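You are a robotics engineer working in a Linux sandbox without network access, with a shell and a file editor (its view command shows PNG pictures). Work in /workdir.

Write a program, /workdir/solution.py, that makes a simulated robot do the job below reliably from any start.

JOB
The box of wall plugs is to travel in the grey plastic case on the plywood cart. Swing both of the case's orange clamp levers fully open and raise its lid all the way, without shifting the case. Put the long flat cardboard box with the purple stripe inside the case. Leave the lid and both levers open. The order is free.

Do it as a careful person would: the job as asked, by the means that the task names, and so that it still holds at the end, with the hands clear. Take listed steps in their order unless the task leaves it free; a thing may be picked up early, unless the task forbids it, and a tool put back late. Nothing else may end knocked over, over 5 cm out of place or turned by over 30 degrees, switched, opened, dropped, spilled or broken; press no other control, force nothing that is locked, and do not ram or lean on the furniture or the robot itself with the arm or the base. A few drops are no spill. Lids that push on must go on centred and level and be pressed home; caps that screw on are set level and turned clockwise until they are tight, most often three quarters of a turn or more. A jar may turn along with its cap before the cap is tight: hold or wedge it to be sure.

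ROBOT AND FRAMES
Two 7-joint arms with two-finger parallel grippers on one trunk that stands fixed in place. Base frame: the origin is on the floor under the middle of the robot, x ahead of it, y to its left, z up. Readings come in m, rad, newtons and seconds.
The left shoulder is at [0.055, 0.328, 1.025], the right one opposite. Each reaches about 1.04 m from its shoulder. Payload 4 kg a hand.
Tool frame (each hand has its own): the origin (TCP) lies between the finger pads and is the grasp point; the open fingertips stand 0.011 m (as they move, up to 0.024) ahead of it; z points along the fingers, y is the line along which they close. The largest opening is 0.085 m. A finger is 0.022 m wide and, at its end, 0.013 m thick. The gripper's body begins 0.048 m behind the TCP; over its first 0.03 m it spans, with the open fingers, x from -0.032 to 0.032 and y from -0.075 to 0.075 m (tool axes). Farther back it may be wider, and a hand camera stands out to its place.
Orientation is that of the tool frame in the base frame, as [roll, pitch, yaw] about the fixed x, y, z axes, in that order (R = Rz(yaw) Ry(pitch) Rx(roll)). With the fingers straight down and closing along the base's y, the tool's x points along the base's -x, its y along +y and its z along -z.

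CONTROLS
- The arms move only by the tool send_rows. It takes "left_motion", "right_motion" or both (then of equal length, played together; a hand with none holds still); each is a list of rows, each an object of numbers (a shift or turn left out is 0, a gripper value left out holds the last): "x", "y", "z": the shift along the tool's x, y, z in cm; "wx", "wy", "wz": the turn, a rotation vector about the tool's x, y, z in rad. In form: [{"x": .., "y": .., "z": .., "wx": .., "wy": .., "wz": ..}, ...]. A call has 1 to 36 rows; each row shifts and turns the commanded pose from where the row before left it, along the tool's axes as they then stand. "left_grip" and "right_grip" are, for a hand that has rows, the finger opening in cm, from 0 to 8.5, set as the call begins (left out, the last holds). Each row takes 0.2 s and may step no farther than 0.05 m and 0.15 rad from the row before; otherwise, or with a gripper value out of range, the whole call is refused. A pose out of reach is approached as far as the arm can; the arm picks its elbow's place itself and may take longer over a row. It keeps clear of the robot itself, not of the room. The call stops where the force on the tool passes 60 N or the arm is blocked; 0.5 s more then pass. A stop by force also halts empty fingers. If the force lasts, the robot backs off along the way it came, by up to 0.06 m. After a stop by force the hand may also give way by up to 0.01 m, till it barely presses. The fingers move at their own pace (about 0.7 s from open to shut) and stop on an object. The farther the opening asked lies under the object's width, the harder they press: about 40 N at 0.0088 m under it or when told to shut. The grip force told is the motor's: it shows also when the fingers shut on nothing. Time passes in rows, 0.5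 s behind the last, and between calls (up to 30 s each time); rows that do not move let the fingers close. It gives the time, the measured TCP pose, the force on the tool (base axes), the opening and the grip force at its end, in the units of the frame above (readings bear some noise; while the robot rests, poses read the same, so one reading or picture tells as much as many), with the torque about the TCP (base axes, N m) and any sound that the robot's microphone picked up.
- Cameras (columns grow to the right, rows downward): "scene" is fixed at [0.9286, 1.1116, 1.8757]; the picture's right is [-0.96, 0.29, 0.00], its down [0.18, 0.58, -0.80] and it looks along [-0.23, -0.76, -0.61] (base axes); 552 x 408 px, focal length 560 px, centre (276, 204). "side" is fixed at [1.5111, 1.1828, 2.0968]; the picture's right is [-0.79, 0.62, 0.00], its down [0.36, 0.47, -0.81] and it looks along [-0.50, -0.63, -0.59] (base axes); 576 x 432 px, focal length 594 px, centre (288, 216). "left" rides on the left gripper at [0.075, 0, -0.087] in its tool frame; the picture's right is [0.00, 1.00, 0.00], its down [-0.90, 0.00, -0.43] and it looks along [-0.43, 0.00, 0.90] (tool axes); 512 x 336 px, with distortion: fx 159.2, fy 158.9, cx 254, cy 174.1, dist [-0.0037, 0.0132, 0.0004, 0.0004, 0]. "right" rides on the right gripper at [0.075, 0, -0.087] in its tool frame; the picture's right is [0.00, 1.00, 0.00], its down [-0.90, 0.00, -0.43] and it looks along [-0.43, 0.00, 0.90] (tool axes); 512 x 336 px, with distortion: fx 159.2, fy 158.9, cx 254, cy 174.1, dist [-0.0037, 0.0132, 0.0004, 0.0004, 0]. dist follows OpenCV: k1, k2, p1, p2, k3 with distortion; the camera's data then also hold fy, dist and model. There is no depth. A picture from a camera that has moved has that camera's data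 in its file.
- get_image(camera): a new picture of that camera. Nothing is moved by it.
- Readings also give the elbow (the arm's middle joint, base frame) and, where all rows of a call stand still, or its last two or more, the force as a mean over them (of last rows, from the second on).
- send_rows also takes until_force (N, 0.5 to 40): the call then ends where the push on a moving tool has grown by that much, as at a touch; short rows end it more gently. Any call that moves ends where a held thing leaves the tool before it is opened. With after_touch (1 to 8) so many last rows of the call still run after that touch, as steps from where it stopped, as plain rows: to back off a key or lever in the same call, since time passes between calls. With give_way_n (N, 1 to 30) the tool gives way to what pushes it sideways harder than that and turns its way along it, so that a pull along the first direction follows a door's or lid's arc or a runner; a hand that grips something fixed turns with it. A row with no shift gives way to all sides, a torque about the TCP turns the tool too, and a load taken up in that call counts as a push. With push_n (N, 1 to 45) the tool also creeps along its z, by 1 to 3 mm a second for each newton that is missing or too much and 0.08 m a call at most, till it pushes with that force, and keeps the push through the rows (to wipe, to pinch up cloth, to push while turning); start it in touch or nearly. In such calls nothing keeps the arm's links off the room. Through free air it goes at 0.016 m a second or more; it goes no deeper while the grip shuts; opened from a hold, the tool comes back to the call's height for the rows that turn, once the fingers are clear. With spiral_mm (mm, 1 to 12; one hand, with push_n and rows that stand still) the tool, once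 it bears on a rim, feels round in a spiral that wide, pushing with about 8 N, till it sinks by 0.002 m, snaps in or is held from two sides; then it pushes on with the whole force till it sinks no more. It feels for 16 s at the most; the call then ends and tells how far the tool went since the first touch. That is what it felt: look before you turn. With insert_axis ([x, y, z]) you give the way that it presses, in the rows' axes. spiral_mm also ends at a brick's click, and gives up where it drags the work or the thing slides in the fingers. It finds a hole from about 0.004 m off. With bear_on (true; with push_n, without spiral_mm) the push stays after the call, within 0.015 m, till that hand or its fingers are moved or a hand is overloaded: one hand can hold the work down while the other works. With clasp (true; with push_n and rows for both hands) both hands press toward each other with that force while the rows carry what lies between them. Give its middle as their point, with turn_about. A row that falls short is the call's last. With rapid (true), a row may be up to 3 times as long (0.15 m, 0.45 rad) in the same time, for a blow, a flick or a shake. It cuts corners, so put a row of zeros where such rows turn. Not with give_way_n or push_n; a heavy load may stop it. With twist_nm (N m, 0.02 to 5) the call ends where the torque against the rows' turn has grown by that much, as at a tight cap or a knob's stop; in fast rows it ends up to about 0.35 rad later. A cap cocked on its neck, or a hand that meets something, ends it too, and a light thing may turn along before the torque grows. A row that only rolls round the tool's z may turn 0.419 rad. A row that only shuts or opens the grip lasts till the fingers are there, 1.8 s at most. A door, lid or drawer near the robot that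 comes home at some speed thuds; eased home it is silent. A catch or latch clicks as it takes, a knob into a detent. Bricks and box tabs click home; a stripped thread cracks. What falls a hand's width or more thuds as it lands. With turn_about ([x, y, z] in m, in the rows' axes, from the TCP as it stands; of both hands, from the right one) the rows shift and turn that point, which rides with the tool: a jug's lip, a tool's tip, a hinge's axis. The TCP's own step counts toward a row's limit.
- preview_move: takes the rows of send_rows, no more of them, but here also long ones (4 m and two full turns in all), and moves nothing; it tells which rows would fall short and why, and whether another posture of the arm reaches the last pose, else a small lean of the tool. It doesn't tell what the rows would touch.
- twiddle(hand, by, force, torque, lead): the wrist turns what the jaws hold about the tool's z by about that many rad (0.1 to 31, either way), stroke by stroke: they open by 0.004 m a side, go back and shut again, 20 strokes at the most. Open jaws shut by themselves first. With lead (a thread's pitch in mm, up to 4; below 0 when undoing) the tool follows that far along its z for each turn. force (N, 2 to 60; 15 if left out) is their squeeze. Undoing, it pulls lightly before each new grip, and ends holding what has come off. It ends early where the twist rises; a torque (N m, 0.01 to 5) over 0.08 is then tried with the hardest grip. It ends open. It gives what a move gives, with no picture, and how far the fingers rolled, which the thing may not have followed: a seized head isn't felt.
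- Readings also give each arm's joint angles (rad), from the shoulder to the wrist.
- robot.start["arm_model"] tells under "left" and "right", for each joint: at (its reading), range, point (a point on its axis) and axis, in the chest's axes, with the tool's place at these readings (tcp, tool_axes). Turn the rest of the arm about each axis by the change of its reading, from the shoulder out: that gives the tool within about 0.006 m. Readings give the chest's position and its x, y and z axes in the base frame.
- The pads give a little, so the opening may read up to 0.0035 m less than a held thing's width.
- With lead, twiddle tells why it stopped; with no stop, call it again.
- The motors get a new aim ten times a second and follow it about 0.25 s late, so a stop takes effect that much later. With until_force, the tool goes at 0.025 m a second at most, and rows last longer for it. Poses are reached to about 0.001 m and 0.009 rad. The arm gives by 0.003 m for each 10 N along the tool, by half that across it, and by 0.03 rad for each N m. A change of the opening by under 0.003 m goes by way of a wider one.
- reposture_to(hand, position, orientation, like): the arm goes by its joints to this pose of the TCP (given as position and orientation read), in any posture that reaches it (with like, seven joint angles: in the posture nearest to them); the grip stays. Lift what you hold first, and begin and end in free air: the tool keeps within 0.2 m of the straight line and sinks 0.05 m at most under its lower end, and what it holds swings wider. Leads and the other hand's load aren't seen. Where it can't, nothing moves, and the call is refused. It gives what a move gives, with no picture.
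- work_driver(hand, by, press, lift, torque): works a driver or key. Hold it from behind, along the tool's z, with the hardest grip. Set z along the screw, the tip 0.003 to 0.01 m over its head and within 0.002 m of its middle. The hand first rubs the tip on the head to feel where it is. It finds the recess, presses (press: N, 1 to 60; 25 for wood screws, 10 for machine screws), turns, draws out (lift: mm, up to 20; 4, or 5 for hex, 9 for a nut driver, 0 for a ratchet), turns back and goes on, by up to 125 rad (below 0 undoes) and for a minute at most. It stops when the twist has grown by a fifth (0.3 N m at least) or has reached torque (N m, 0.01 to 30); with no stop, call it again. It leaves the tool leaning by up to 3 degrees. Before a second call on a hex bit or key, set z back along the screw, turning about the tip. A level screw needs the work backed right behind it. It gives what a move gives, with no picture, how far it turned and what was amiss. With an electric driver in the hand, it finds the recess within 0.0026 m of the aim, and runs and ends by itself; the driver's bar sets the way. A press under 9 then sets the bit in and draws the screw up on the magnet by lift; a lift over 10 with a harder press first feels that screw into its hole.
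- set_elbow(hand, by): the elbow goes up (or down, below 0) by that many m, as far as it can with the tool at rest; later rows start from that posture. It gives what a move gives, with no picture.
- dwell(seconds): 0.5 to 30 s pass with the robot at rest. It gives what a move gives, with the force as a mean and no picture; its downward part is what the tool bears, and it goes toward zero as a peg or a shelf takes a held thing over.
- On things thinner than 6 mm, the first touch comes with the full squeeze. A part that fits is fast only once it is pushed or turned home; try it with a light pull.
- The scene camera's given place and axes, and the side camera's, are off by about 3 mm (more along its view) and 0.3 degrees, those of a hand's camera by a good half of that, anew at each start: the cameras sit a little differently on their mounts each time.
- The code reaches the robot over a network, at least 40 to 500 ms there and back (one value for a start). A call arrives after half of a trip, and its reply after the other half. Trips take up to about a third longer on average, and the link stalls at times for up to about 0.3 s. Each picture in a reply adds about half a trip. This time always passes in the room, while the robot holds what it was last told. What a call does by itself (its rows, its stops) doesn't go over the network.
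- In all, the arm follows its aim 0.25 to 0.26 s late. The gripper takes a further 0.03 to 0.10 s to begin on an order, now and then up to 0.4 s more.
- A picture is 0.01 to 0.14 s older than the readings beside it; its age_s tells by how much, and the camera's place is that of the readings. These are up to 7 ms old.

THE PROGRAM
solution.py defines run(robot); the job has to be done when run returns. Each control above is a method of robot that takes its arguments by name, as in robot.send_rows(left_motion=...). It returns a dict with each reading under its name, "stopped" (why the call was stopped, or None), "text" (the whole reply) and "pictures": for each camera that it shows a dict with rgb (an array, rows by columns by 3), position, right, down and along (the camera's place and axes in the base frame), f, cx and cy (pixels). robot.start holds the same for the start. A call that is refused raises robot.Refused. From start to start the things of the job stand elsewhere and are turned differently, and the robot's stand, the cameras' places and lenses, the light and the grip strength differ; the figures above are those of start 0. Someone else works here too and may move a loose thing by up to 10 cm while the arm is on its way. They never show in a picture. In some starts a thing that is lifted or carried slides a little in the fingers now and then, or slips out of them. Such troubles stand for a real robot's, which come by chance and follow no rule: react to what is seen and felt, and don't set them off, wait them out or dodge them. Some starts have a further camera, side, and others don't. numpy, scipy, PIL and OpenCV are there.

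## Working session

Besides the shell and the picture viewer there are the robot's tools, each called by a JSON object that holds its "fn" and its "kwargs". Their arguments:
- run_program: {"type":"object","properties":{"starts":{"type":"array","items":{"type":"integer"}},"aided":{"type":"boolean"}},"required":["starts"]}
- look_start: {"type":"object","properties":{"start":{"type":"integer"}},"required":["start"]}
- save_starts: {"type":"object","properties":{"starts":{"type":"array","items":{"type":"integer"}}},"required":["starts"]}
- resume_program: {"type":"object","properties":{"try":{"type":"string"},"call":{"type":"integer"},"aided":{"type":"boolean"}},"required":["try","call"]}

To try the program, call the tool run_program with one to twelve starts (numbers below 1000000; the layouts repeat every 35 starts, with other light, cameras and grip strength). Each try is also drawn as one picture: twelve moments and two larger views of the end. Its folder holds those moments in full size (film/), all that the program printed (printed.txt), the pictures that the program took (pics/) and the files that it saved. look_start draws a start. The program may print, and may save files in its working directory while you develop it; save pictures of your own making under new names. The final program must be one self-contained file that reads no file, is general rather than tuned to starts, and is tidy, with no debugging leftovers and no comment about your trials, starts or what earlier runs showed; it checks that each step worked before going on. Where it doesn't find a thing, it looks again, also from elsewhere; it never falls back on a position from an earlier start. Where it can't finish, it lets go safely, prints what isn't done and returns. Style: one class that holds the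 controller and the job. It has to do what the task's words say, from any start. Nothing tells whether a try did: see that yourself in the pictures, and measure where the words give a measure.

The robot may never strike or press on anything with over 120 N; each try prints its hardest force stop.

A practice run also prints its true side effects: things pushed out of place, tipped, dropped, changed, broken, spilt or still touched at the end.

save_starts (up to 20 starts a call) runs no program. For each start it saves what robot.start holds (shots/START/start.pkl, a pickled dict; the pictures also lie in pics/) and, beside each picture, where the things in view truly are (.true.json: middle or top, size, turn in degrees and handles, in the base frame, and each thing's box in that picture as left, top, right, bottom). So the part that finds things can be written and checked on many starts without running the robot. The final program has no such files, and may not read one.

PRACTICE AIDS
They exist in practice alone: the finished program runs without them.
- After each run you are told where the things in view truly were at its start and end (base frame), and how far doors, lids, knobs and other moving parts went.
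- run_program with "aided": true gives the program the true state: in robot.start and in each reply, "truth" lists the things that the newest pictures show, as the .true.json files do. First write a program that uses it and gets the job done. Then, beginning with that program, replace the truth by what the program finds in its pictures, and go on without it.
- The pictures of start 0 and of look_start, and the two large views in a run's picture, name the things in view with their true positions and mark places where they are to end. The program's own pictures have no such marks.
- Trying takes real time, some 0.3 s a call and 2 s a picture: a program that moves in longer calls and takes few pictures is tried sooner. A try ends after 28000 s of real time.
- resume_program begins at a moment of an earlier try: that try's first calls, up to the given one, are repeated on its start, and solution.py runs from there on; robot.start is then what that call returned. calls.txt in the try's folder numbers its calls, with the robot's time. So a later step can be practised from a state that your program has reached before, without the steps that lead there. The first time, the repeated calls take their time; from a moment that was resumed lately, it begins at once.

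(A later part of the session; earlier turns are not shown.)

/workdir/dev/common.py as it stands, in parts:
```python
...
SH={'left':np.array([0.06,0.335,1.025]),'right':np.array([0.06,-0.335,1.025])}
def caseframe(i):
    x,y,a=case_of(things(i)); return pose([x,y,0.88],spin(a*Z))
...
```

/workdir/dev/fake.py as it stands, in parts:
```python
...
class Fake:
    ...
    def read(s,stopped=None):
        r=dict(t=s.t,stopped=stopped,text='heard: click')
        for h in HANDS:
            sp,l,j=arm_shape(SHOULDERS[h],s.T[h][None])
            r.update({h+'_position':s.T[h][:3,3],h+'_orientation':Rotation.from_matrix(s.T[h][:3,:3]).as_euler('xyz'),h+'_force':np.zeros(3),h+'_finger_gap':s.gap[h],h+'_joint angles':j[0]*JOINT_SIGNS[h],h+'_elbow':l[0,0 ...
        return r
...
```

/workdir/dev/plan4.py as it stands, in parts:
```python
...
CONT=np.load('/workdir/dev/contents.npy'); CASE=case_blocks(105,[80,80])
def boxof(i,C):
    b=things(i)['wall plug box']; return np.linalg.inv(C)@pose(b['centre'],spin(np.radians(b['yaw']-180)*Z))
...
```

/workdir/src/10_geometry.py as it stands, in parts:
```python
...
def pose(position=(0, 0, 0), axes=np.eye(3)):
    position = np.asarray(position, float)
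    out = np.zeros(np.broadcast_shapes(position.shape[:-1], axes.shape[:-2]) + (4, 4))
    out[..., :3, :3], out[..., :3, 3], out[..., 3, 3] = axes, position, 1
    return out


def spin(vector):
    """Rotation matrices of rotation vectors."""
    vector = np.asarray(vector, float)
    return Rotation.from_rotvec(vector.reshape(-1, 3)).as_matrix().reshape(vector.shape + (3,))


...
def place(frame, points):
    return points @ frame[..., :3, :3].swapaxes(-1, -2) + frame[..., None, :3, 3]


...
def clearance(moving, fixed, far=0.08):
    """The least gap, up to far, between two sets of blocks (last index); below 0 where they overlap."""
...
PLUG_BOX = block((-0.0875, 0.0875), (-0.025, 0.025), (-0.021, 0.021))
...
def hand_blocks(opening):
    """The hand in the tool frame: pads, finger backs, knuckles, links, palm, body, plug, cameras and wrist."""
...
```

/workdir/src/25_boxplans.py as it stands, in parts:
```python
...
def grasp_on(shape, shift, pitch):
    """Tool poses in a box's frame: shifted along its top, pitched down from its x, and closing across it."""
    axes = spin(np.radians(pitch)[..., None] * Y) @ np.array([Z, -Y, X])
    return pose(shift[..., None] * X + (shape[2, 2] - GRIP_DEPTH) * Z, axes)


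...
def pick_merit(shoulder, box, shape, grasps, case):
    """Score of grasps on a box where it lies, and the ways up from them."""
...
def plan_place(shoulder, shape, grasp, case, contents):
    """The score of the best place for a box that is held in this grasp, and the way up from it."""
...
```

```bash
cd /workdir && cat src/40_job.py dev/aid.py dev/r2.py dev/fake.py dev/common.py; cat dev/mk.sh
```

```text
# ---------------------------------------------------------------- the controller and the job

class Job:
    def __init__(self, robot):
        self.robot = robot
        self.readings = robot.start
        self.aim = {hand: self.tool(hand) for hand in HANDS}
        self.opening = {hand: FULL_OPENING for hand in HANDS}
        self.load = {hand: None for hand in HANDS}      # the held box's pose in the tool frame
        self.postured = set()
        self.heard = ''
        self.case = pose()
        self.lid, self.levers = 0.0, [0.0, 0.0]

    # ---- moving

    def tool(self, hand):
        axes = Rotation.from_euler('xyz', self.readings[f'{hand}_orientation']).as_matrix()
        return pose(self.readings[f'{hand}_position'], axes)

    def in_case(self, poses):
        return np.linalg.inv(self.case) @ poses

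    def shoulder(self, hand):
        """The shoulder in the case's frame."""
        return self.in_case(pose(SHOULDERS[hand]))[:3, 3]

    def rows(self, hand, path):
        steps = np.linalg.inv(np.concatenate([[self.aim[hand]], path[:-1]])) @ path
        numbers = np.hstack([100 * steps[:, :3, 3], Rotation.from_matrix(steps[:, :3, :3]).as_rotvec()])
        return [dict(zip(('x', 'y', 'z', 'wx', 'wy', 'wz'), row)) for row in numbers.tolist()]

    def move(self, hand, goals, step=0.045, opening=None, touch=None):
        """Goes through the poses. Tells whether the force on the tool stopped it on the way."""
        options = {} if touch is None else {'until_force': touch}
        if opening is not None:
            options[f'{hand}_grip'], self.opening[hand] = 100 * opening, opening
        path = subdivide(self.aim[hand], goals, step, 0.14)
        for part in np.array_split(path, -(-len(path) // 36)):
            self.readings = self.robot.send_rows(**{f'{hand}_motion': self.rows(hand, part)}, **options)
            self.heard += ' '.join(line for line in self.readings['text'].splitlines() if line.startswith('heard'))
            self.aim[hand] = part[-1]
            distance, turn = apart(self.tool(hand), part[-1])
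            if self.readings['stopped'] or distance > 0.008 or turn > 0.04:
                self.aim[hand] = self.tool(hand)
                if touch is None or not self.readings['stopped']:
                    raise RuntimeError(f'the {hand} hand fell short: {self.readings["stopped"] or "out of reach"}')
                return True
        return False

    def hand_shape(self, hand):
        blocks = hand_blocks(self.opening[hand])
        return blocks if self.load[hand] is None else np.concatenate([[self.load[hand] @ PLUG_BOX], blocks])

    def way(self, hand, goal):
        """A clear way to a pose, past the case and the other arm."""
        other = OTHER[hand]
        tool = self.in_case(self.aim[other])
        fixed = np.concatenate([case_blocks(self.lid, self.levers), tool @ self.hand_shape(other),
                                arm_shape(self.shoulder(other), tool[None])[1][0]])
        start, goal = self.in_case(np.array([self.aim[hand], goal]))
        gap, path = plan_way(SHOULDERS[hand], self.case, start, goal, self.hand_shape(hand), fixed)
        if gap < 0:
            raise RuntimeError(f'no clear way for the {hand} hand')
        return self.case @ path

    def reposture(self, hand, like):
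        """At rest, takes up the posture that the plans count on, with the wrist turned as for the given pose."""
        joints = AT_REST.copy()
        joints[[4, 6]] = arm_shape(SHOULDERS[hand], like[None])[2][0, [4, 6]]
        goal = arm_pose(SHOULDERS[hand], joints)
        self.readings = self.robot.reposture_to(
            hand=hand, position=goal[:3, 3].tolist(), like=(joints * JOINT_SIGNS[hand]).tolist(),
            orientation=Rotation.from_matrix(goal[:3, :3]).as_euler('xyz').tolist())
        self.aim[hand] = goal
        self.postured.add(hand)

    def rest(self, hand):
        goal = arm_pose(SHOULDERS[hand], AT_REST)
        if hand in self.postured and apart(self.aim[hand], goal)[0] > 0.01:
            self.move(hand, self.way(hand, goal))

    def reaches(self, hand, path):
        picks = np.unique(np.linspace(0, len(path) - 1, 36).round().astype(int))
        return 'short' not in self.robot.preview_move(**{f'{hand}_motion': self.rows(hand, path[picks])})['text']

    def go(self, hand, task, opening=None):
        """Brings the hand to the first pose of a task, in a posture that gets through all of it."""
        if opening is not None:
            self.opening[hand] = opening
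        if hand not in self.postured:
            self.move(hand, [pose(0.12 * Z) @ self.aim[hand]], opening=opening)
            self.reposture(hand, task[0])
        path = self.way(hand, task[0])
        if not self.reaches(hand, np.concatenate([path, task])):
            self.rest(hand)
            self.reposture(hand, task[0])
            path = self.way(hand, task[0])
        self.move(hand, path, opening=opening)

    def best_hand(self, plan, *arguments):
        """The hand whose plan scores best, and that plan."""
        plans = {hand: plan(self.shoulder(hand), *arguments) for hand in HANDS}
        busy = {hand: apart(self.aim[hand], self.case)[0] < 0.4 for hand in HANDS}
        hand = max(HANDS, key=lambda hand: plans[hand][0] + 0.5 * busy[hand])
        return (hand, *plans[hand])

    # ---- levers and lid

    def swing_lever(self, index):
        hand, value, drag, push = self.best_hand(plan_lever, index, self.levers, self.lid)
        drag, push = self.case @ drag, self.case @ push
        hover = pose(0.014 * Z) @ np.concatenate([drag, push])[0]
        self.rest(OTHER[hand])
        self.go(hand, np.concatenate([[hover], drag, push[:5]]), opening=0)
        self.picture(hand)
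        self.heard = ''
        if len(drag):
            self.move(hand, [pose(-0.006 * Z) @ drag[0]], step=0.004, touch=2.5)
            press = np.array([[0.008], [0.0075], [0.006], [0.004], [0.0025]])
            self.move(hand, pose(-press * Z) @ drag, step=0.005)
            self.move(hand, [pose(0.008 * Z) @ drag[-1], pose(0.014 * Z) @ push[0]], step=0.008)
        self.move(hand, push[:5], step=0.005)
        for further in push[5:]:
            if 'click' not in self.heard:
                self.move(hand, [further], step=0.002)
        self.move(hand, [pose(0.012 * Z) @ push[3]], step=0.01)
        self.levers[index] = LEVER_OPEN if 'click' in self.heard else 60

    def raise_lid(self):
        hand, value, arc = self.best_hand(plan_hook, self.lid)
        entry = hook_entry(arc[0], self.lid)
        under = pose(lid_frame(self.lid)[:3, :3] @ [0, 0, -0.006]) @ arc[0]
        leave = hook_entry(hook_entry(arc[-3], LID_OPEN), LID_OPEN)
        self.rest(OTHER[hand])
        self.go(hand, self.case @ np.concatenate([[entry], arc]), opening=HOOK_OPENING)
        self.picture(hand)
        self.move(hand, [self.case @ under], step=0.005)
        if self.move(hand, self.case @ arc[:2], step=0.005, touch=6):
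            raise RuntimeError('locked')
        self.move(hand, self.case @ arc[2:-1])
        self.move(hand, self.case @ arc[-1:], step=0.0012, touch=1.8)
        self.lid = LID_OPEN
        self.move(hand, self.case @ np.array([arc[-3], leave]), step=0.01)

    def picture(self, camera):
        return self.robot.get_image(camera=camera)['pictures'][camera]

    def look(self, points, hand=None):
        case = case_blocks(self.lid, self.levers)
        plans = {h: plan_look(self.shoulder(h), points, self.hand_shape(h), case, self.lid) for h in ([hand] if hand else HANDS)}
        hand = max(plans, key=lambda hand: plans[hand][0])
        self.rest(OTHER[hand])
        self.go(hand, self.case @ plans[hand][1][None])
        return self.picture(hand)

import time
np.set_printoptions(suppress=True,precision=3,linewidth=200)
def log(*a):
    with open('log.txt','a') as f: print(*a,file=f)
class Spy:
    """dev: logs each call"""
    def __init__(s,robot): s.r=robot; s.start=robot.start; s.Refused=robot.Refused; s.truth={}; s.note(robot.start); s.job=None
    def note(s,res):
        for t in res.get('truth') or []: s.truth[t['name']]=t
    def state(s):
        T=s.truth
        try: return [T[k]['now'] for k in('wiring case first catch','wiring case second catch','wiring case lid')],T['wiring case second catch']['pivot'][:2],T['wall plug box']['centre']
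        except KeyError: return ''
    def __getattr__(s,name):
        def call(**kw):
            import sys
            who=[]; f=sys._getframe(1)
            while f and len(who)<3: who.append(f.f_code.co_name); f=f.f_back
            who='<'.join(w for w in who if w not in('move','picture','<module>'))
            try: res=getattr(s.r,name)(**kw)
            except s.Refused as e: print('  REFUSED',name,who,e); raise
            s.note(res)
            if name=='preview_move':
                if 'short' in res['text']: log('  preview',res['text'][:300])
            elif name=='get_image':
                import pickle
                s.n=getattr(s,'n',0)+1 if 'n' in s.__dict__ else 1
                j=s.job; pickle.dump(dict(pic=res['pictures'][kw['camera']],camera=kw['camera'],truth=dict(s.truth),who=who,readings={k:v for k,v in j.readings.items() if k!='pictures'},lid=j.lid,levers=list(j.levers),case=j.case),open('p%02d_%s.pkl'%(s.n,kw['camera']),'wb')); log('  pic',s.n,kw['camera'],who)
            else:
                h=kw.get('hand') or ('left' if 'left_motion' in kw else 'right')
                T=pose(res[h+'_position'],Rotation.from_euler('xyz',res[h+'_orientation']).as_matrix()); L=np.linalg.inv(s.job.case)@T
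                sp,links,j=arm_shape(SHOULDERS[h],T[None]); q=np.array(res[h+'_joint angles'])*JOINT_SIGNS[h]
                el=links[0,0,:3,3]*2-SHOULDERS[h]
                snd=[l[:90] for l in res['text'].split('\n') if not l.startswith(('t:','left','right','chest'))]
                log('  %5.1f'%res['t'],h[0],who,len(kw.get(h+'_motion',[])),'at',np.round(L[:3,3]*1000).astype(int),'F',np.round(s.job.case[:3,:3].T@res[h+'_force'],1),'g%.0f'%(1000*res[h+'_finger_gap']),'q',np.round(q,1),'el',np.round(1000*(res[h+'_elbow']-el)).astype(int),'sp%.0f'%(1000*sp[0]),*s.state(),*snd)
            return res
        return call
def true_case(T):
    l=T['wiring case lid']; a=T['wiring case first catch']; b=T['wiring case second catch']
    v=unit(np.array(b['pivot'])-a['pivot']); u=np.array([v[1],-v[0],0.])
    m=(np.array(b['pivot'])+a['pivot'])/2
    if u@(m-l['pivot'])<0: u=-u
    d=m-l['pivot']; yaw=np.arctan2(u[1],u[0])+0.6*np.arcsin(np.cross(u,d/np.linalg.norm(d[:2]))[2])
    u=np.array([np.cos(yaw),np.sin(yaw),0]); c=(2*(m-0.137*u)+np.array(l['pivot'])+0.134*u)/3
    return pose([c[0],c[1],0.88],spin(yaw*Z))
def run(robot):
    spy=Spy(robot); job=Job(spy); spy.job=job
    job.case=true_case(spy.truth)
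    order=sorted((0,1),key=lambda k:min(np.linalg.norm(job.shoulder(h)-PIVOTS[k]) for h in HANDS))
    front=np.array([[0.145,-0.18,0.11],[0.145,0.18,0.11],[-0.05,-0.18,0.11],[-0.05,0.18,0.11]])
    job.look(front)
    for k in order: job.swing_lever(k)
    job.look(front); job.picture('scene')
    job.case=true_case(spy.truth)
    job.raise_lid()
    job.look(place(BOTTOM,CUBE[1::2])); job.picture('scene')
    job.case=true_case(spy.truth)
    for n,t in spy.truth.items():
        p=job.in_case(pose(t['centre']))[:3,3]
        if abs(p[0])<0.13 and abs(p[1])<0.18: log(n,np.round(p,3),t.get('size'))
    b=spy.truth['wall plug box']; box=job.in_case(pose(b['centre'],spin(np.radians(b['yaw']-180)*Z)))
    job.look(place(box@PLUG_BOX,CUBE),'left')
    g=grasp_on(PLUG_BOX,np.array([-0.01]),np.array([50.]))
    path=job.case@pick_merit(job.shoulder('left'),box,PLUG_BOX,g,case_blocks(105,[80,80]))[1][0]
    job.go('left',path[::-1],opening=0.085); job.picture('left')
    job.move('left',path[::-1],step=0.01); job.picture('left')
    job.move('left',path[:1],opening=0.043)
    job.move('left',path,step=0.01); job.picture('left'); job.picture('scene')
    log(spy.truth['wall plug box'])
    job.move('left',path[::-1],step=0.01); job.move('left',path[:1],opening=0.085); job.move('left',path,step=0.01)
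# kinematic stand-in for the robot: checks that the code runs and the ways are clear of the true clutter
import pickle,sys,time
exec(open('/workdir/solution.py').read()); exec(open('/workdir/dev/common.py').read())
class Fake:
    class Refused(Exception): pass
    def __init__(s,i):
        s.i=i; s.start=dict(start(i)); s.start['truth']=list(things(i).values()); s.t=0; s.gap={h:0.085 for h in HANDS}; s.worst=(1,)
        s.T={h:pose(s.start[h+'_position'],Rotation.from_euler('xyz',s.start[h+'_orientation']).as_matrix()) for h in HANDS}
    def read(s,stopped=None):
        r=dict(t=s.t,stopped=stopped,text='heard: click')
        for h in HANDS:
            sp,l,j=arm_shape(SHOULDERS[h],s.T[h][None])
            r.update({h+'_position':s.T[h][:3,3],h+'_orientation':Rotation.from_matrix(s.T[h][:3,:3]).as_euler('xyz'),h+'_force':np.zeros(3),h+'_finger_gap':s.gap[h],h+'_joint angles':j[0]*JOINT_SIGNS[h],h+'_elbow':l[0,0,:3,3]*2-SHOULDERS[h]})
        return r
    def send_rows(s,**kw):
        for h in HANDS:
            if h+'_grip' in kw: s.gap[h]=kw[h+'_grip']/100
            P=[]
            for r in kw.get(h+'_motion',[]):
                d=np.array([r[k] for k in'xyz'])/100; w=np.array([r['w'+k] for k in'xyz']); assert np.linalg.norm(d)<=0.05 and np.linalg.norm(w)<=0.15
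                s.T[h]=s.T[h]@pose(d,spin(w)); P.append(s.T[h]); s.t+=0.2
            if P:
                P=np.array(P); sp,l,j=arm_shape(SHOULDERS[h],P); B=np.concatenate([P[:,None]@hand_blocks(s.gap[h]),l],1)
                print('      spare %.3f'%sp.min(),realgap(s.i,B),'of',len(P))
        s.t+=0.8
        if 'until_force' in kw and kw['until_force']==2.5: s.T[h if h+'_motion' in kw else 'left'][2,3]+=0.005; return s.read('force')
        return s.read()
    def reposture_to(s,hand,position,orientation,like):
        s.T[hand]=pose(position,Rotation.from_euler('xyz',orientation).as_matrix()); s.t+=8; return s.read()
    def get_image(s,camera): return dict(pictures={camera:None})
    def preview_move(s,**kw): return dict(text='ok')
for i in sys.argv[1:]:
    t=time.time(); print('=====',i); run(Fake(int(i))); print('cpu',time.time()-t)
exec(open('/workdir/dev/truth.py').read())
import time,sys
np.set_printoptions(suppress=True,precision=3,linewidth=200)
SH={'left':np.array([0.06,0.335,1.025]),'right':np.array([0.06,-0.335,1.025])}
def caseframe(i):
    x,y,a=case_of(things(i)); return pose([x,y,0.88],spin(a*Z))
def clutter(i):
    s=pose(shift(i)); S=s@pose([1.038,-0.212,0],spin(np.radians(-36)*Z))
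    L=[S@block((-0.042,0.052),(-0.03,0.15),(0.88,0.9)),S@block((-0.04,0.048),(0.0,0.105),(0.9,1.0)),S@block((-0.034,0.044),(0.006,0.116),(1.0,1.055))]
    for a in range(0,180,30): L.append(s@pose([0.694,0.281,0],spin(np.radians(a)*Z))@block((-.059,.059),(-.016,.016),(0.88,1.085)))
    L.append(s@pose([0.59,0.286,0],spin(np.radians(-139)*Z))@block((-.165,.165),(-.145,.145),(0.88,0.98)))
    L.append(s@pose([0.559,0.345,0],spin(np.radians(-139)*Z))@block((-.13,.13),(-.08,.08),(0.88,0.995)))
    L.append(s@pose([0.896,0.36,0],spin(np.radians(-5)*Z))@block((-.085,.085),(-.08,.08),(0.88,1.005)))
    return np.array(L)
def show(m): return ' '.join(f'{k} {float(np.ravel(v)[0]):.3f}' for k,v in m.items())
NAMES=['sanderfoot','sander','sandertop']+['tub']*6+['carton','bag','cleartub']
def realgap(i,blocks):
    g=clearance(blocks[:,:,None,None],clutter(i)[:,None]); k=np.unravel_index(g.argmin(),g.shape)
    return 'real %.3f (pose %d block %d %s)'%(g.min(),k[0],k[1],NAMES[k[2]])
#!/bin/bash
cd /workdir; cat src/[0-9]*.py "$@" > solution.py
```

```bash
cd /workdir && cat dev/plan4.py dev/truth.py dev/pm.py; ls shots/22/pics; python dev/pm.py /tmp/m.png 2 1.3 shots/22/pics/*scene.png shots/22/pics/*side.png shots/27/pics/*scene.png shots/27/pics/*side.png
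```

```text
for f in('src/10_geometry.py','src/20_plans.py','src/25_boxplans.py','dev/common.py'): exec(open('/workdir/'+f).read())
CONT=np.load('/workdir/dev/contents.npy'); CASE=case_blocks(105,[80,80])
def boxof(i,C):
    b=things(i)['wall plug box']; return np.linalg.inv(C)@pose(b['centre'],spin(np.radians(b['yaw']-180)*Z))
def one(i):
    C=caseframe(i); S={h:place(np.linalg.inv(C),SH[h][None])[0] for h in SH}; t=time.time(); box=boxof(i,C)
    v,g=plan_carry(S['left'],box,PLUG_BOX,CASE,CONT); pv=pick_merit(S['left'],box,PLUG_BOX,g[None],CASE)[0][0]
    v2,p=plan_place(S['left'],PLUG_BOX,g,CASE,CONT); B=p[0]@np.linalg.inv(g)
    out='%2d %4d left %.1f (pick %.1f place %.1f) s %.3f pitch %d at %s yaw %d'%(i,round(np.degrees(np.arctan2(C[1,0],C[0,0]))),v,pv,v2,g[0,3],np.degrees(np.arccos(g[0,2])),np.round(B[:2,3],2),np.degrees(np.arctan2(B[1,0],B[0,0])))
    def sc(c): return place_merit(S['right'],PLUG_BOX,grasp_on(PLUG_BOX,*c.T[:2]),c[:,2:],CASE,CONT)[0]
    c,v=search(sc,[(-0.045,-0.02),(40,85)]+PLACES,1000,16)
    return out+' | right %.1f %s %.1fs'%(v,np.round(c,2),time.time()-t)
if __name__=='__main__':
    from multiprocessing import Pool
    for r in Pool().map(one,[int(a) for a in sys.argv[1:]] or range(35)): print(r)
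import pickle, json, glob, numpy as np
def start(i): return pickle.load(open(f'/workdir/shots/{i}/start.pkl','rb'))
def things(i):
    T={}
    for f in glob.glob(f'/workdir/shots/{i}/pics/*.true.json'):
        for t in json.load(open(f))['things']: T[t['name']]=t
    return T
def case_of(T):
    l=T['wiring case lid']; a=T['wiring case first catch']; b=T['wiring case second catch']
    v=np.array(b['pivot'])-a['pivot']; v/=np.linalg.norm(v); u=np.array([v[1],-v[0],0.])
    m=(np.array(b['pivot'])+a['pivot'])/2
    if u@(m-l['pivot'])<0: u=-u
    d=m-l['pivot']; yaw=(0.216**2*np.arctan2(u[1],u[0])+0.271**2*(np.arctan2(u[1],u[0])+np.arcsin(np.cross(u,d/np.linalg.norm(d[:2]))[2])))/(0.216**2+0.271**2)
    u=np.array([np.cos(yaw),np.sin(yaw),0])
    c=(2*(m-0.137*u)+np.array(l['pivot'])+0.134*u)/3
    return np.array([c[0],c[1],yaw])
def shift(i): return np.array(things(i)['wall plug box']['centre'])-[0.896,0.372,1.026]
import sys,cv2,numpy as np
out=sys.argv[1]; cols=int(sys.argv[2]); sc=float(sys.argv[3]); ims=[]
for f in sys.argv[4:]:
    im=cv2.imread(f); im=cv2.resize(im,(int(512*sc),int(512*sc*im.shape[0]/im.shape[1])),interpolation=cv2.INTER_CUBIC)
    cv2.putText(im,f.split('/')[-1][:-4],(5,18),0,0.55,(0,255,255),2); ims.append(im)
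H=max(i.shape[0] for i in ims); ims=[np.pad(i,((0,H-i.shape[0]),(0,0),(0,0))) for i in ims]
while len(ims)%cols: ims.append(ims[0]*0)
cv2.imwrite(out,np.vstack([np.hstack(ims[k:k+cols]) for k in range(0,len(ims),cols)]))
000_left.json
000_left.png
000_left.true.json
000_right.json
000_right.png
000_right.true.json
000_scene.json
000_scene.png
000_scene.true.json
000_side.json
000_side.png
000_side.true.json
```

View /tmp/m.png

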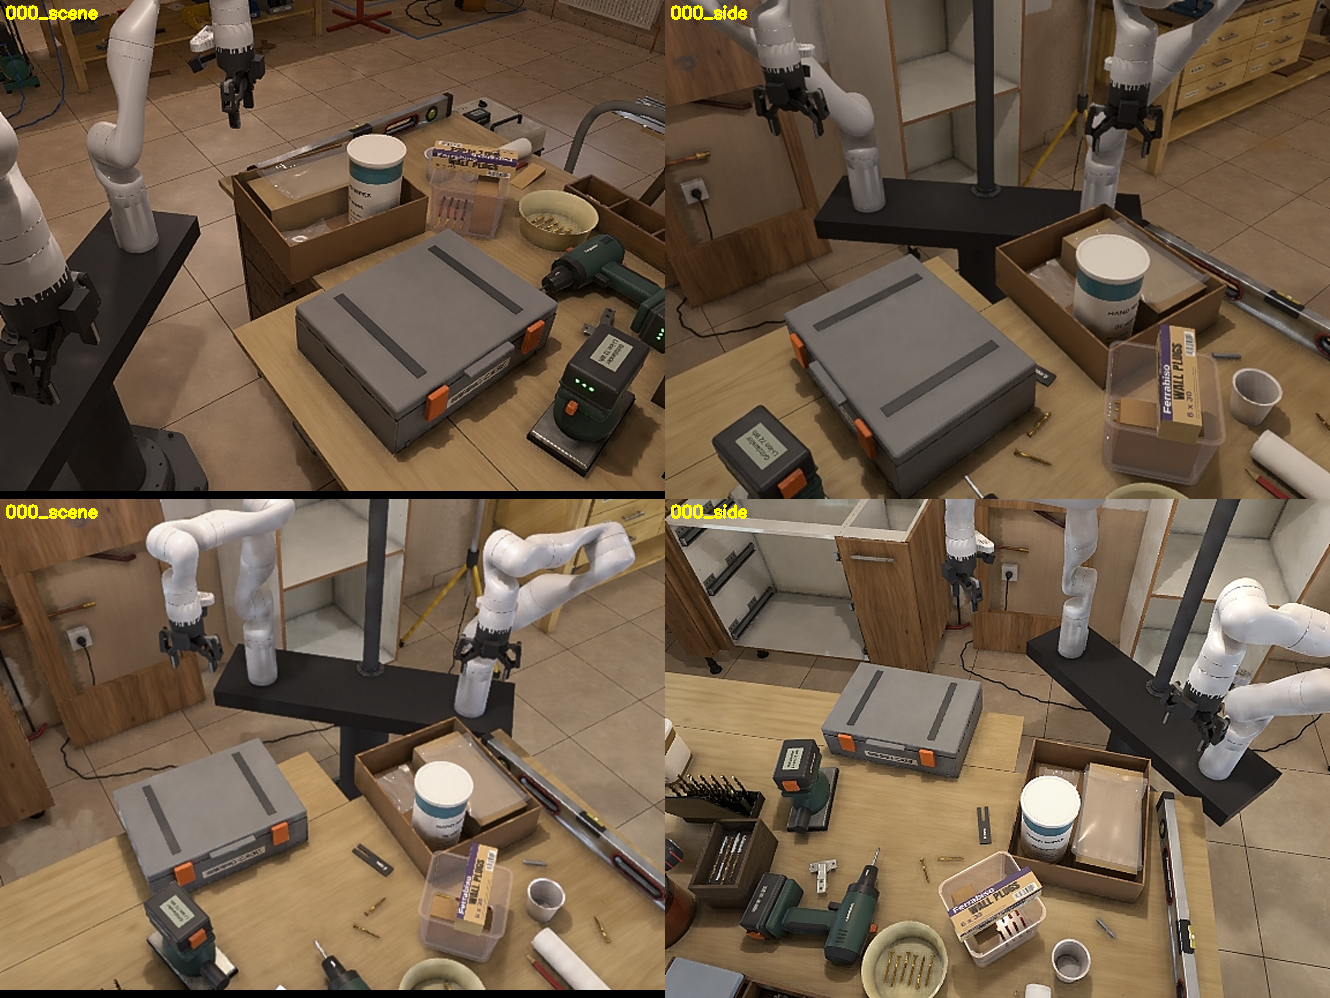

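```bash
cd /workdir && cat > dev/plan5.py <<'E'
exec(open('/workdir/dev/plan4.py').read().split("def one")[0])
for i in [2,8,12,13,17,22,25,26,28,23,31,27,30,32,5]:
    C=caseframe(i); S={h:place(np.linalg.inv(C),SH[h][None])[0] for h in SH}; box=boxof(i,C); out='%2d'%i
    for s,p in((-0.042,45),(-0.042,50),(-0.048,55)):
        g=grasp_on(PLUG_BOX,np.array(s),np.array(float(p)))
        out+=' | pick %.1f R %.1f'%(pick_merit(S['left'],box,PLUG_BOX,g[None],CASE)[0][0],plan_place(S['right'],PLUG_BOX,g,CASE,CONT)[0])
    print(out)
for s,p in((-0.042,45),(-0.042,50),(-0.048,55),(-0.05,45),(-0.05,50)):
    g=grasp_on(PLUG_BOX,np.array(s),np.array(float(p))); h=pose(axes=spin(np.pi*Z))@g
    print(s,p,clearance(g@hand_blocks(0.085),h@hand_blocks(0.085)))
E
time python dev/plan5.py
```

```text
 2 | pick -1.2 R -3.8 | pick -1.0 R -2.4 | pick -1.1 R -1.1
 8 | pick -1.2 R -3.9 | pick -1.0 R -2.4 | pick -1.1 R -1.1
12 | pick -1.2 R -3.6 | pick -1.0 R -2.2 | pick -1.1 R -1.1
13 | pick -1.2 R -3.7 | pick -1.0 R -2.1 | pick -1.1 R -1.0
17 | pick -1.2 R -3.7 | pick -1.0 R -2.3 | pick -1.1 R -1.1
22 | pick -1.2 R -3.8 | pick -1.0 R -2.3 | pick -1.1 R -1.1
25 | pick -1.2 R -3.9 | pick -1.0 R -2.4 | pick -1.1 R -1.1
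26 | pick -1.2 R -3.8 | pick -1.0 R -2.4 | pick -1.1 R -1.1
28 | pick -1.2 R -3.9 | pick -1.0 R -2.4 | pick -1.1 R -1.1
23 | pick -1.2 R -3.4 | pick -1.0 R -2.0 | pick -1.4 R -0.9
31 | pick -1.2 R -3.5 | pick -1.0 R -2.0 | pick -1.4 R -0.9
27 | pick -1.2 R -5.0 | pick -1.0 R -6.8 | pick -1.1 R -5.5
30 | pick -1.2 R -5.8 | pick -1.0 R -9.5 | pick -1.1 R -5.4
32 | pick -1.2 R -12.3 | pick -1.0 R -11.1 | pick -1.4 R -5.4
 5 | pick -1.2 R -8.6 | pick -1.0 R -9.4 | pick -1.1 R -5.5
-0.042 45 0.03868276998400688
-0.042 50 0.028721965849399567
-0.048 55 0.022431068122386932
-0.05 45 0.049996476620435715
-0.05 50 0.040978677570819855
real	0m42.114s
user	0m39.181s
sys	0m2.562s
```

```bash
cd /workdir && ls runs | tail -5; cut -c1-230 runs/016_start3/log.txt | sed -e 's/q \[[^]]*\] el \[[^]]*\]//' | head -60
```

```text
015_start32
016_start22
016_start3
016_start32
017_start22
    1.6 r go<look 3 at [390 -70 370] F [ 0.8  0.8 -0.2] g85  sp-29 [0.0, 0.0, -0.0] [0.679, -0.283] [0.896, 0.372, 1.026]
    8.1 r reposture<go<look 0 at [255 -22 457] F [-0.5  0.8 -0.5] g85  sp167 [0.0, 0.0, -0.0] [0.679, -0.283] [0.896, 0.372, 1.026]
   14.0 r go<look 22 at [134  12 280] F [-1.1 -0.4  0.5] g85  sp58 [0.0, 0.0, -0.0] [0.679, -0.283] [0.896, 0.372, 1.026]
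  pic 1 right look<run
   22.6 r go<swing_lever 24 at [ 144 -114  144] F [ 0.6 -0.2  0.7] g0  sp132 [0.0, 0.0, -0.0] [0.679, -0.283] [0.896, 0.372, 1.026]
  pic 2 right swing_lever<run
   24.6 r swing_lever<run 6 at [ 144 -113  131] F [ 0.5 -0.1  0.9] g0  sp139 [0.0, 0.0, -0.0] [0.679, -0.283] [0.896, 0.372, 1.026] stopped in row 6 (right hand): the force on th
   27.2 r swing_lever<run 10 at [ 176 -113  123] F [ 3.3 -1.6  6.3] g0  sp154 [36.9, 0.0, -0.0] [0.679, -0.283] [0.896, 0.372, 1.026]
   29.1 r swing_lever<run 6 at [ 145 -114  134] F [0.4 0.3 0.5] g0  sp139 [36.8, 0.0, -0.0] [0.679, -0.283] [0.896, 0.372, 1.026]
   32.5 r swing_lever<run 14 at [ 189 -113   99] F [ 0.2  0.1 -0.3] g0  sp171 [79.9, 0.0, -0.0] [0.679, -0.283] [0.896, 0.372, 1.026] heard: click
   33.7 r swing_lever<run 3 at [ 176 -114  120] F [0.2 0.2 0.2] g0  sp155 [79.9, 0.0, -0.0] [0.679, -0.283] [0.896, 0.372, 1.026]
   43.2 r go<swing_lever 28 at [136 101 146] F [-0.1  0.6 -0.3] g0  sp30 [79.9, 0.0, -0.0] [0.679, -0.283] [0.896, 0.372, 1.026]
  pic 3 right swing_lever<run
   45.3 r swing_lever<run 6 at [138 101 133] F [0.4 0.2 0.7] g0  sp36 [79.9, 0.4, -0.0] [0.679, -0.283] [0.896, 0.372, 1.026] stopped in row 6 (right hand): the force on the tool ch
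   48.0 r swing_lever<run 10 at [170 101 123] F [ 2.1 -2.5  4. ] g0  sp65 [80.0, 38.7, -0.0] [0.679, -0.283] [0.896, 0.372, 1.026]
   49.6 r swing_lever<run 5 at [147 103 134] F [-0.3  0.1  0. ] g0  sp40 [80.0, 38.5, -0.0] [0.679, -0.283] [0.896, 0.372, 1.026]
   52.7 r swing_lever<run 12 at [179  99 101] F [-0.3  0.3 -0.5] g0  sp81 [80.0, 79.9, -0.0] [0.679, -0.283] [0.896, 0.372, 1.026] heard: click
   54.0 r swing_lever<run 3 at [173 101 120] F [-0.8  0.7 -0.6] g0  sp68 [80.0, 79.9, -0.0] [0.679, -0.283] [0.896, 0.372, 1.026]
   60.7 r go<look 25 at [146 -18 260] F [ 0.1 -0.1  0.5] g0  sp131 [80.0, 79.9, -0.0] [0.679, -0.283] [0.896, 0.372, 1.026]
  pic 4 right look<run
  pic 5 scene run
   71.9 r go<raise_lid 31 at [139  10 119] F [-0.1  0.1  0.9] g75  sp159 [80.0, 79.9, -0.0] [0.679, -0.283] [0.896, 0.372, 1.026]
  pic 6 right raise_lid<run
   73.5 r raise_lid<run 4 at [118   8 119] F [-0.3 -0.8  0.1] g75  sp159 [80.0, 79.9, -0.0] [0.679, -0.283] [0.896, 0.372, 1.026]
   75.3 r raise_lid<run 6 at [119   9 142] F [ 1.3 -0.8 -1.8] g75  sp162 [80.0, 79.9, 3.4] [0.679, -0.283] [0.896, 0.372, 1.026]
   82.1 r raise_lid<run 30 at [-196    5  410] F [ 0.1 -0.1 -0.1] g75  sp57 [80.0, 80.0, 102.9] [0.679, -0.283] [0.896, 0.372, 1.026]
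   85.0 r raise_lid<run 21 at [-206    7  409] F [-0.8 -0.1  0.7] g75  sp49 [80.0, 80.0, 105.0] [0.679, -0.283] [0.896, 0.372, 1.026] stopped in row 11 (right hand): the force
   87.2 r raise_lid<run 7 at [-189    0  454] F [-0.2  0.1 -0.5] g75  sp37 [80.0, 80.0, 105.0] [0.679, -0.283] [0.896, 0.372, 1.026]
   93.2 r go<look 22 at [ 90  -3 234] F [-0.2 -0.1  0.4] g75  sp61 [80.0, 80.0, 105.0] [0.679, -0.283] [0.896, 0.372, 1.026]
  pic 7 right look<run
  pic 8 scene run
wiring case [-0.001  0.     0.042] [0.36, 0.26, 0.085]
wire connector [0.083 0.114 0.012] [0.024, 0.03, 0.013]
   99.8 r rest<look 23 at [296  23 451] F [0.6 0.2 0.7] g75  sp167 [80.0, 80.0, 105.0] [0.679, -0.283] [0.896, 0.372, 1.026]
  101.0 l go<look 3 at [ -84 -546  370] F [ 0.3  0.4 -1. ] g85  sp-29 [80.0, 80.0, 105.0] [0.679, -0.283] [0.896, 0.372, 1.026]
  109.3 l reposture<go<look 0 at [-181 -456  451] F [0.1 0.8 0. ] g85  sp166 [80.0, 80.0, 105.0] [0.679, -0.283] [0.896, 0.372, 1.026]
  115.4 l go<look 23 at [-393 -277  267] F [ 1.1 -0.4  0.2] g85  sp40 [80.0, 80.0, 105.0] [0.679, -0.283] [0.896, 0.372, 1.026]
  pic 9 left look<run
  122.0 l go<run 24 at [-450 -236  245] F [-0.2  0.5 -0.5] g85  sp47 [80.0, 80.0, 105.0] [0.679, -0.283] [0.896, 0.372, 1.026]
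  pic 10 left run
  125.0 l run 11 at [-473 -210  157] F [-0.4 -0.4  0. ] g85  sp54 [80.0, 80.0, 105.0] [0.679, -0.283] [0.896, 0.372, 1.026]
  pic 11 left run
  126.6 l run 1 at [-473 -210  157] F [ 0.4  0.1 -0.3] g49  sp54 [80.0, 80.0, 105.0] [0.679, -0.283] [0.896, 0.373, 1.026]
  129.4 l run 11 at [-451 -237  247] F [ 0.6  0.6 -1.3] g49  sp46 [80.0, 80.0, 105.0] [0.679, -0.283] [0.861, 0.376, 1.116]
  pic 12 left run
  pic 13 scene run
{'name': 'wall plug box', 'centre': [0.861, 0.375, 1.116], 'size': [0.175, 0.05, 0.042], 'yaw': 175.0, 'tilt': 0, 'foot_top_z': [1.095, 1.137]}
  132.6 l run 11 at [-473 -209  157] F [-1.   1.   0.2] g49  sp54 [80.0, 80.0, 105.0] [0.679, -0.283] [0.896, 0.371, 1.026]
  133.8 l run 1 at [-472 -209  156] F [ 0.   0.1 -0.3] g85  sp54 [80.0, 80.0, 105.0] [0.679, -0.283] [0.896, 0.371, 1.026]
  136.6 l run 11 at [-451 -236  247] F [-1.3 -0.4  0.4] g85  sp46 [80.0, 80.0, 105.0] [0.679, -0.283] [0.896, 0.371, 1.026]
```

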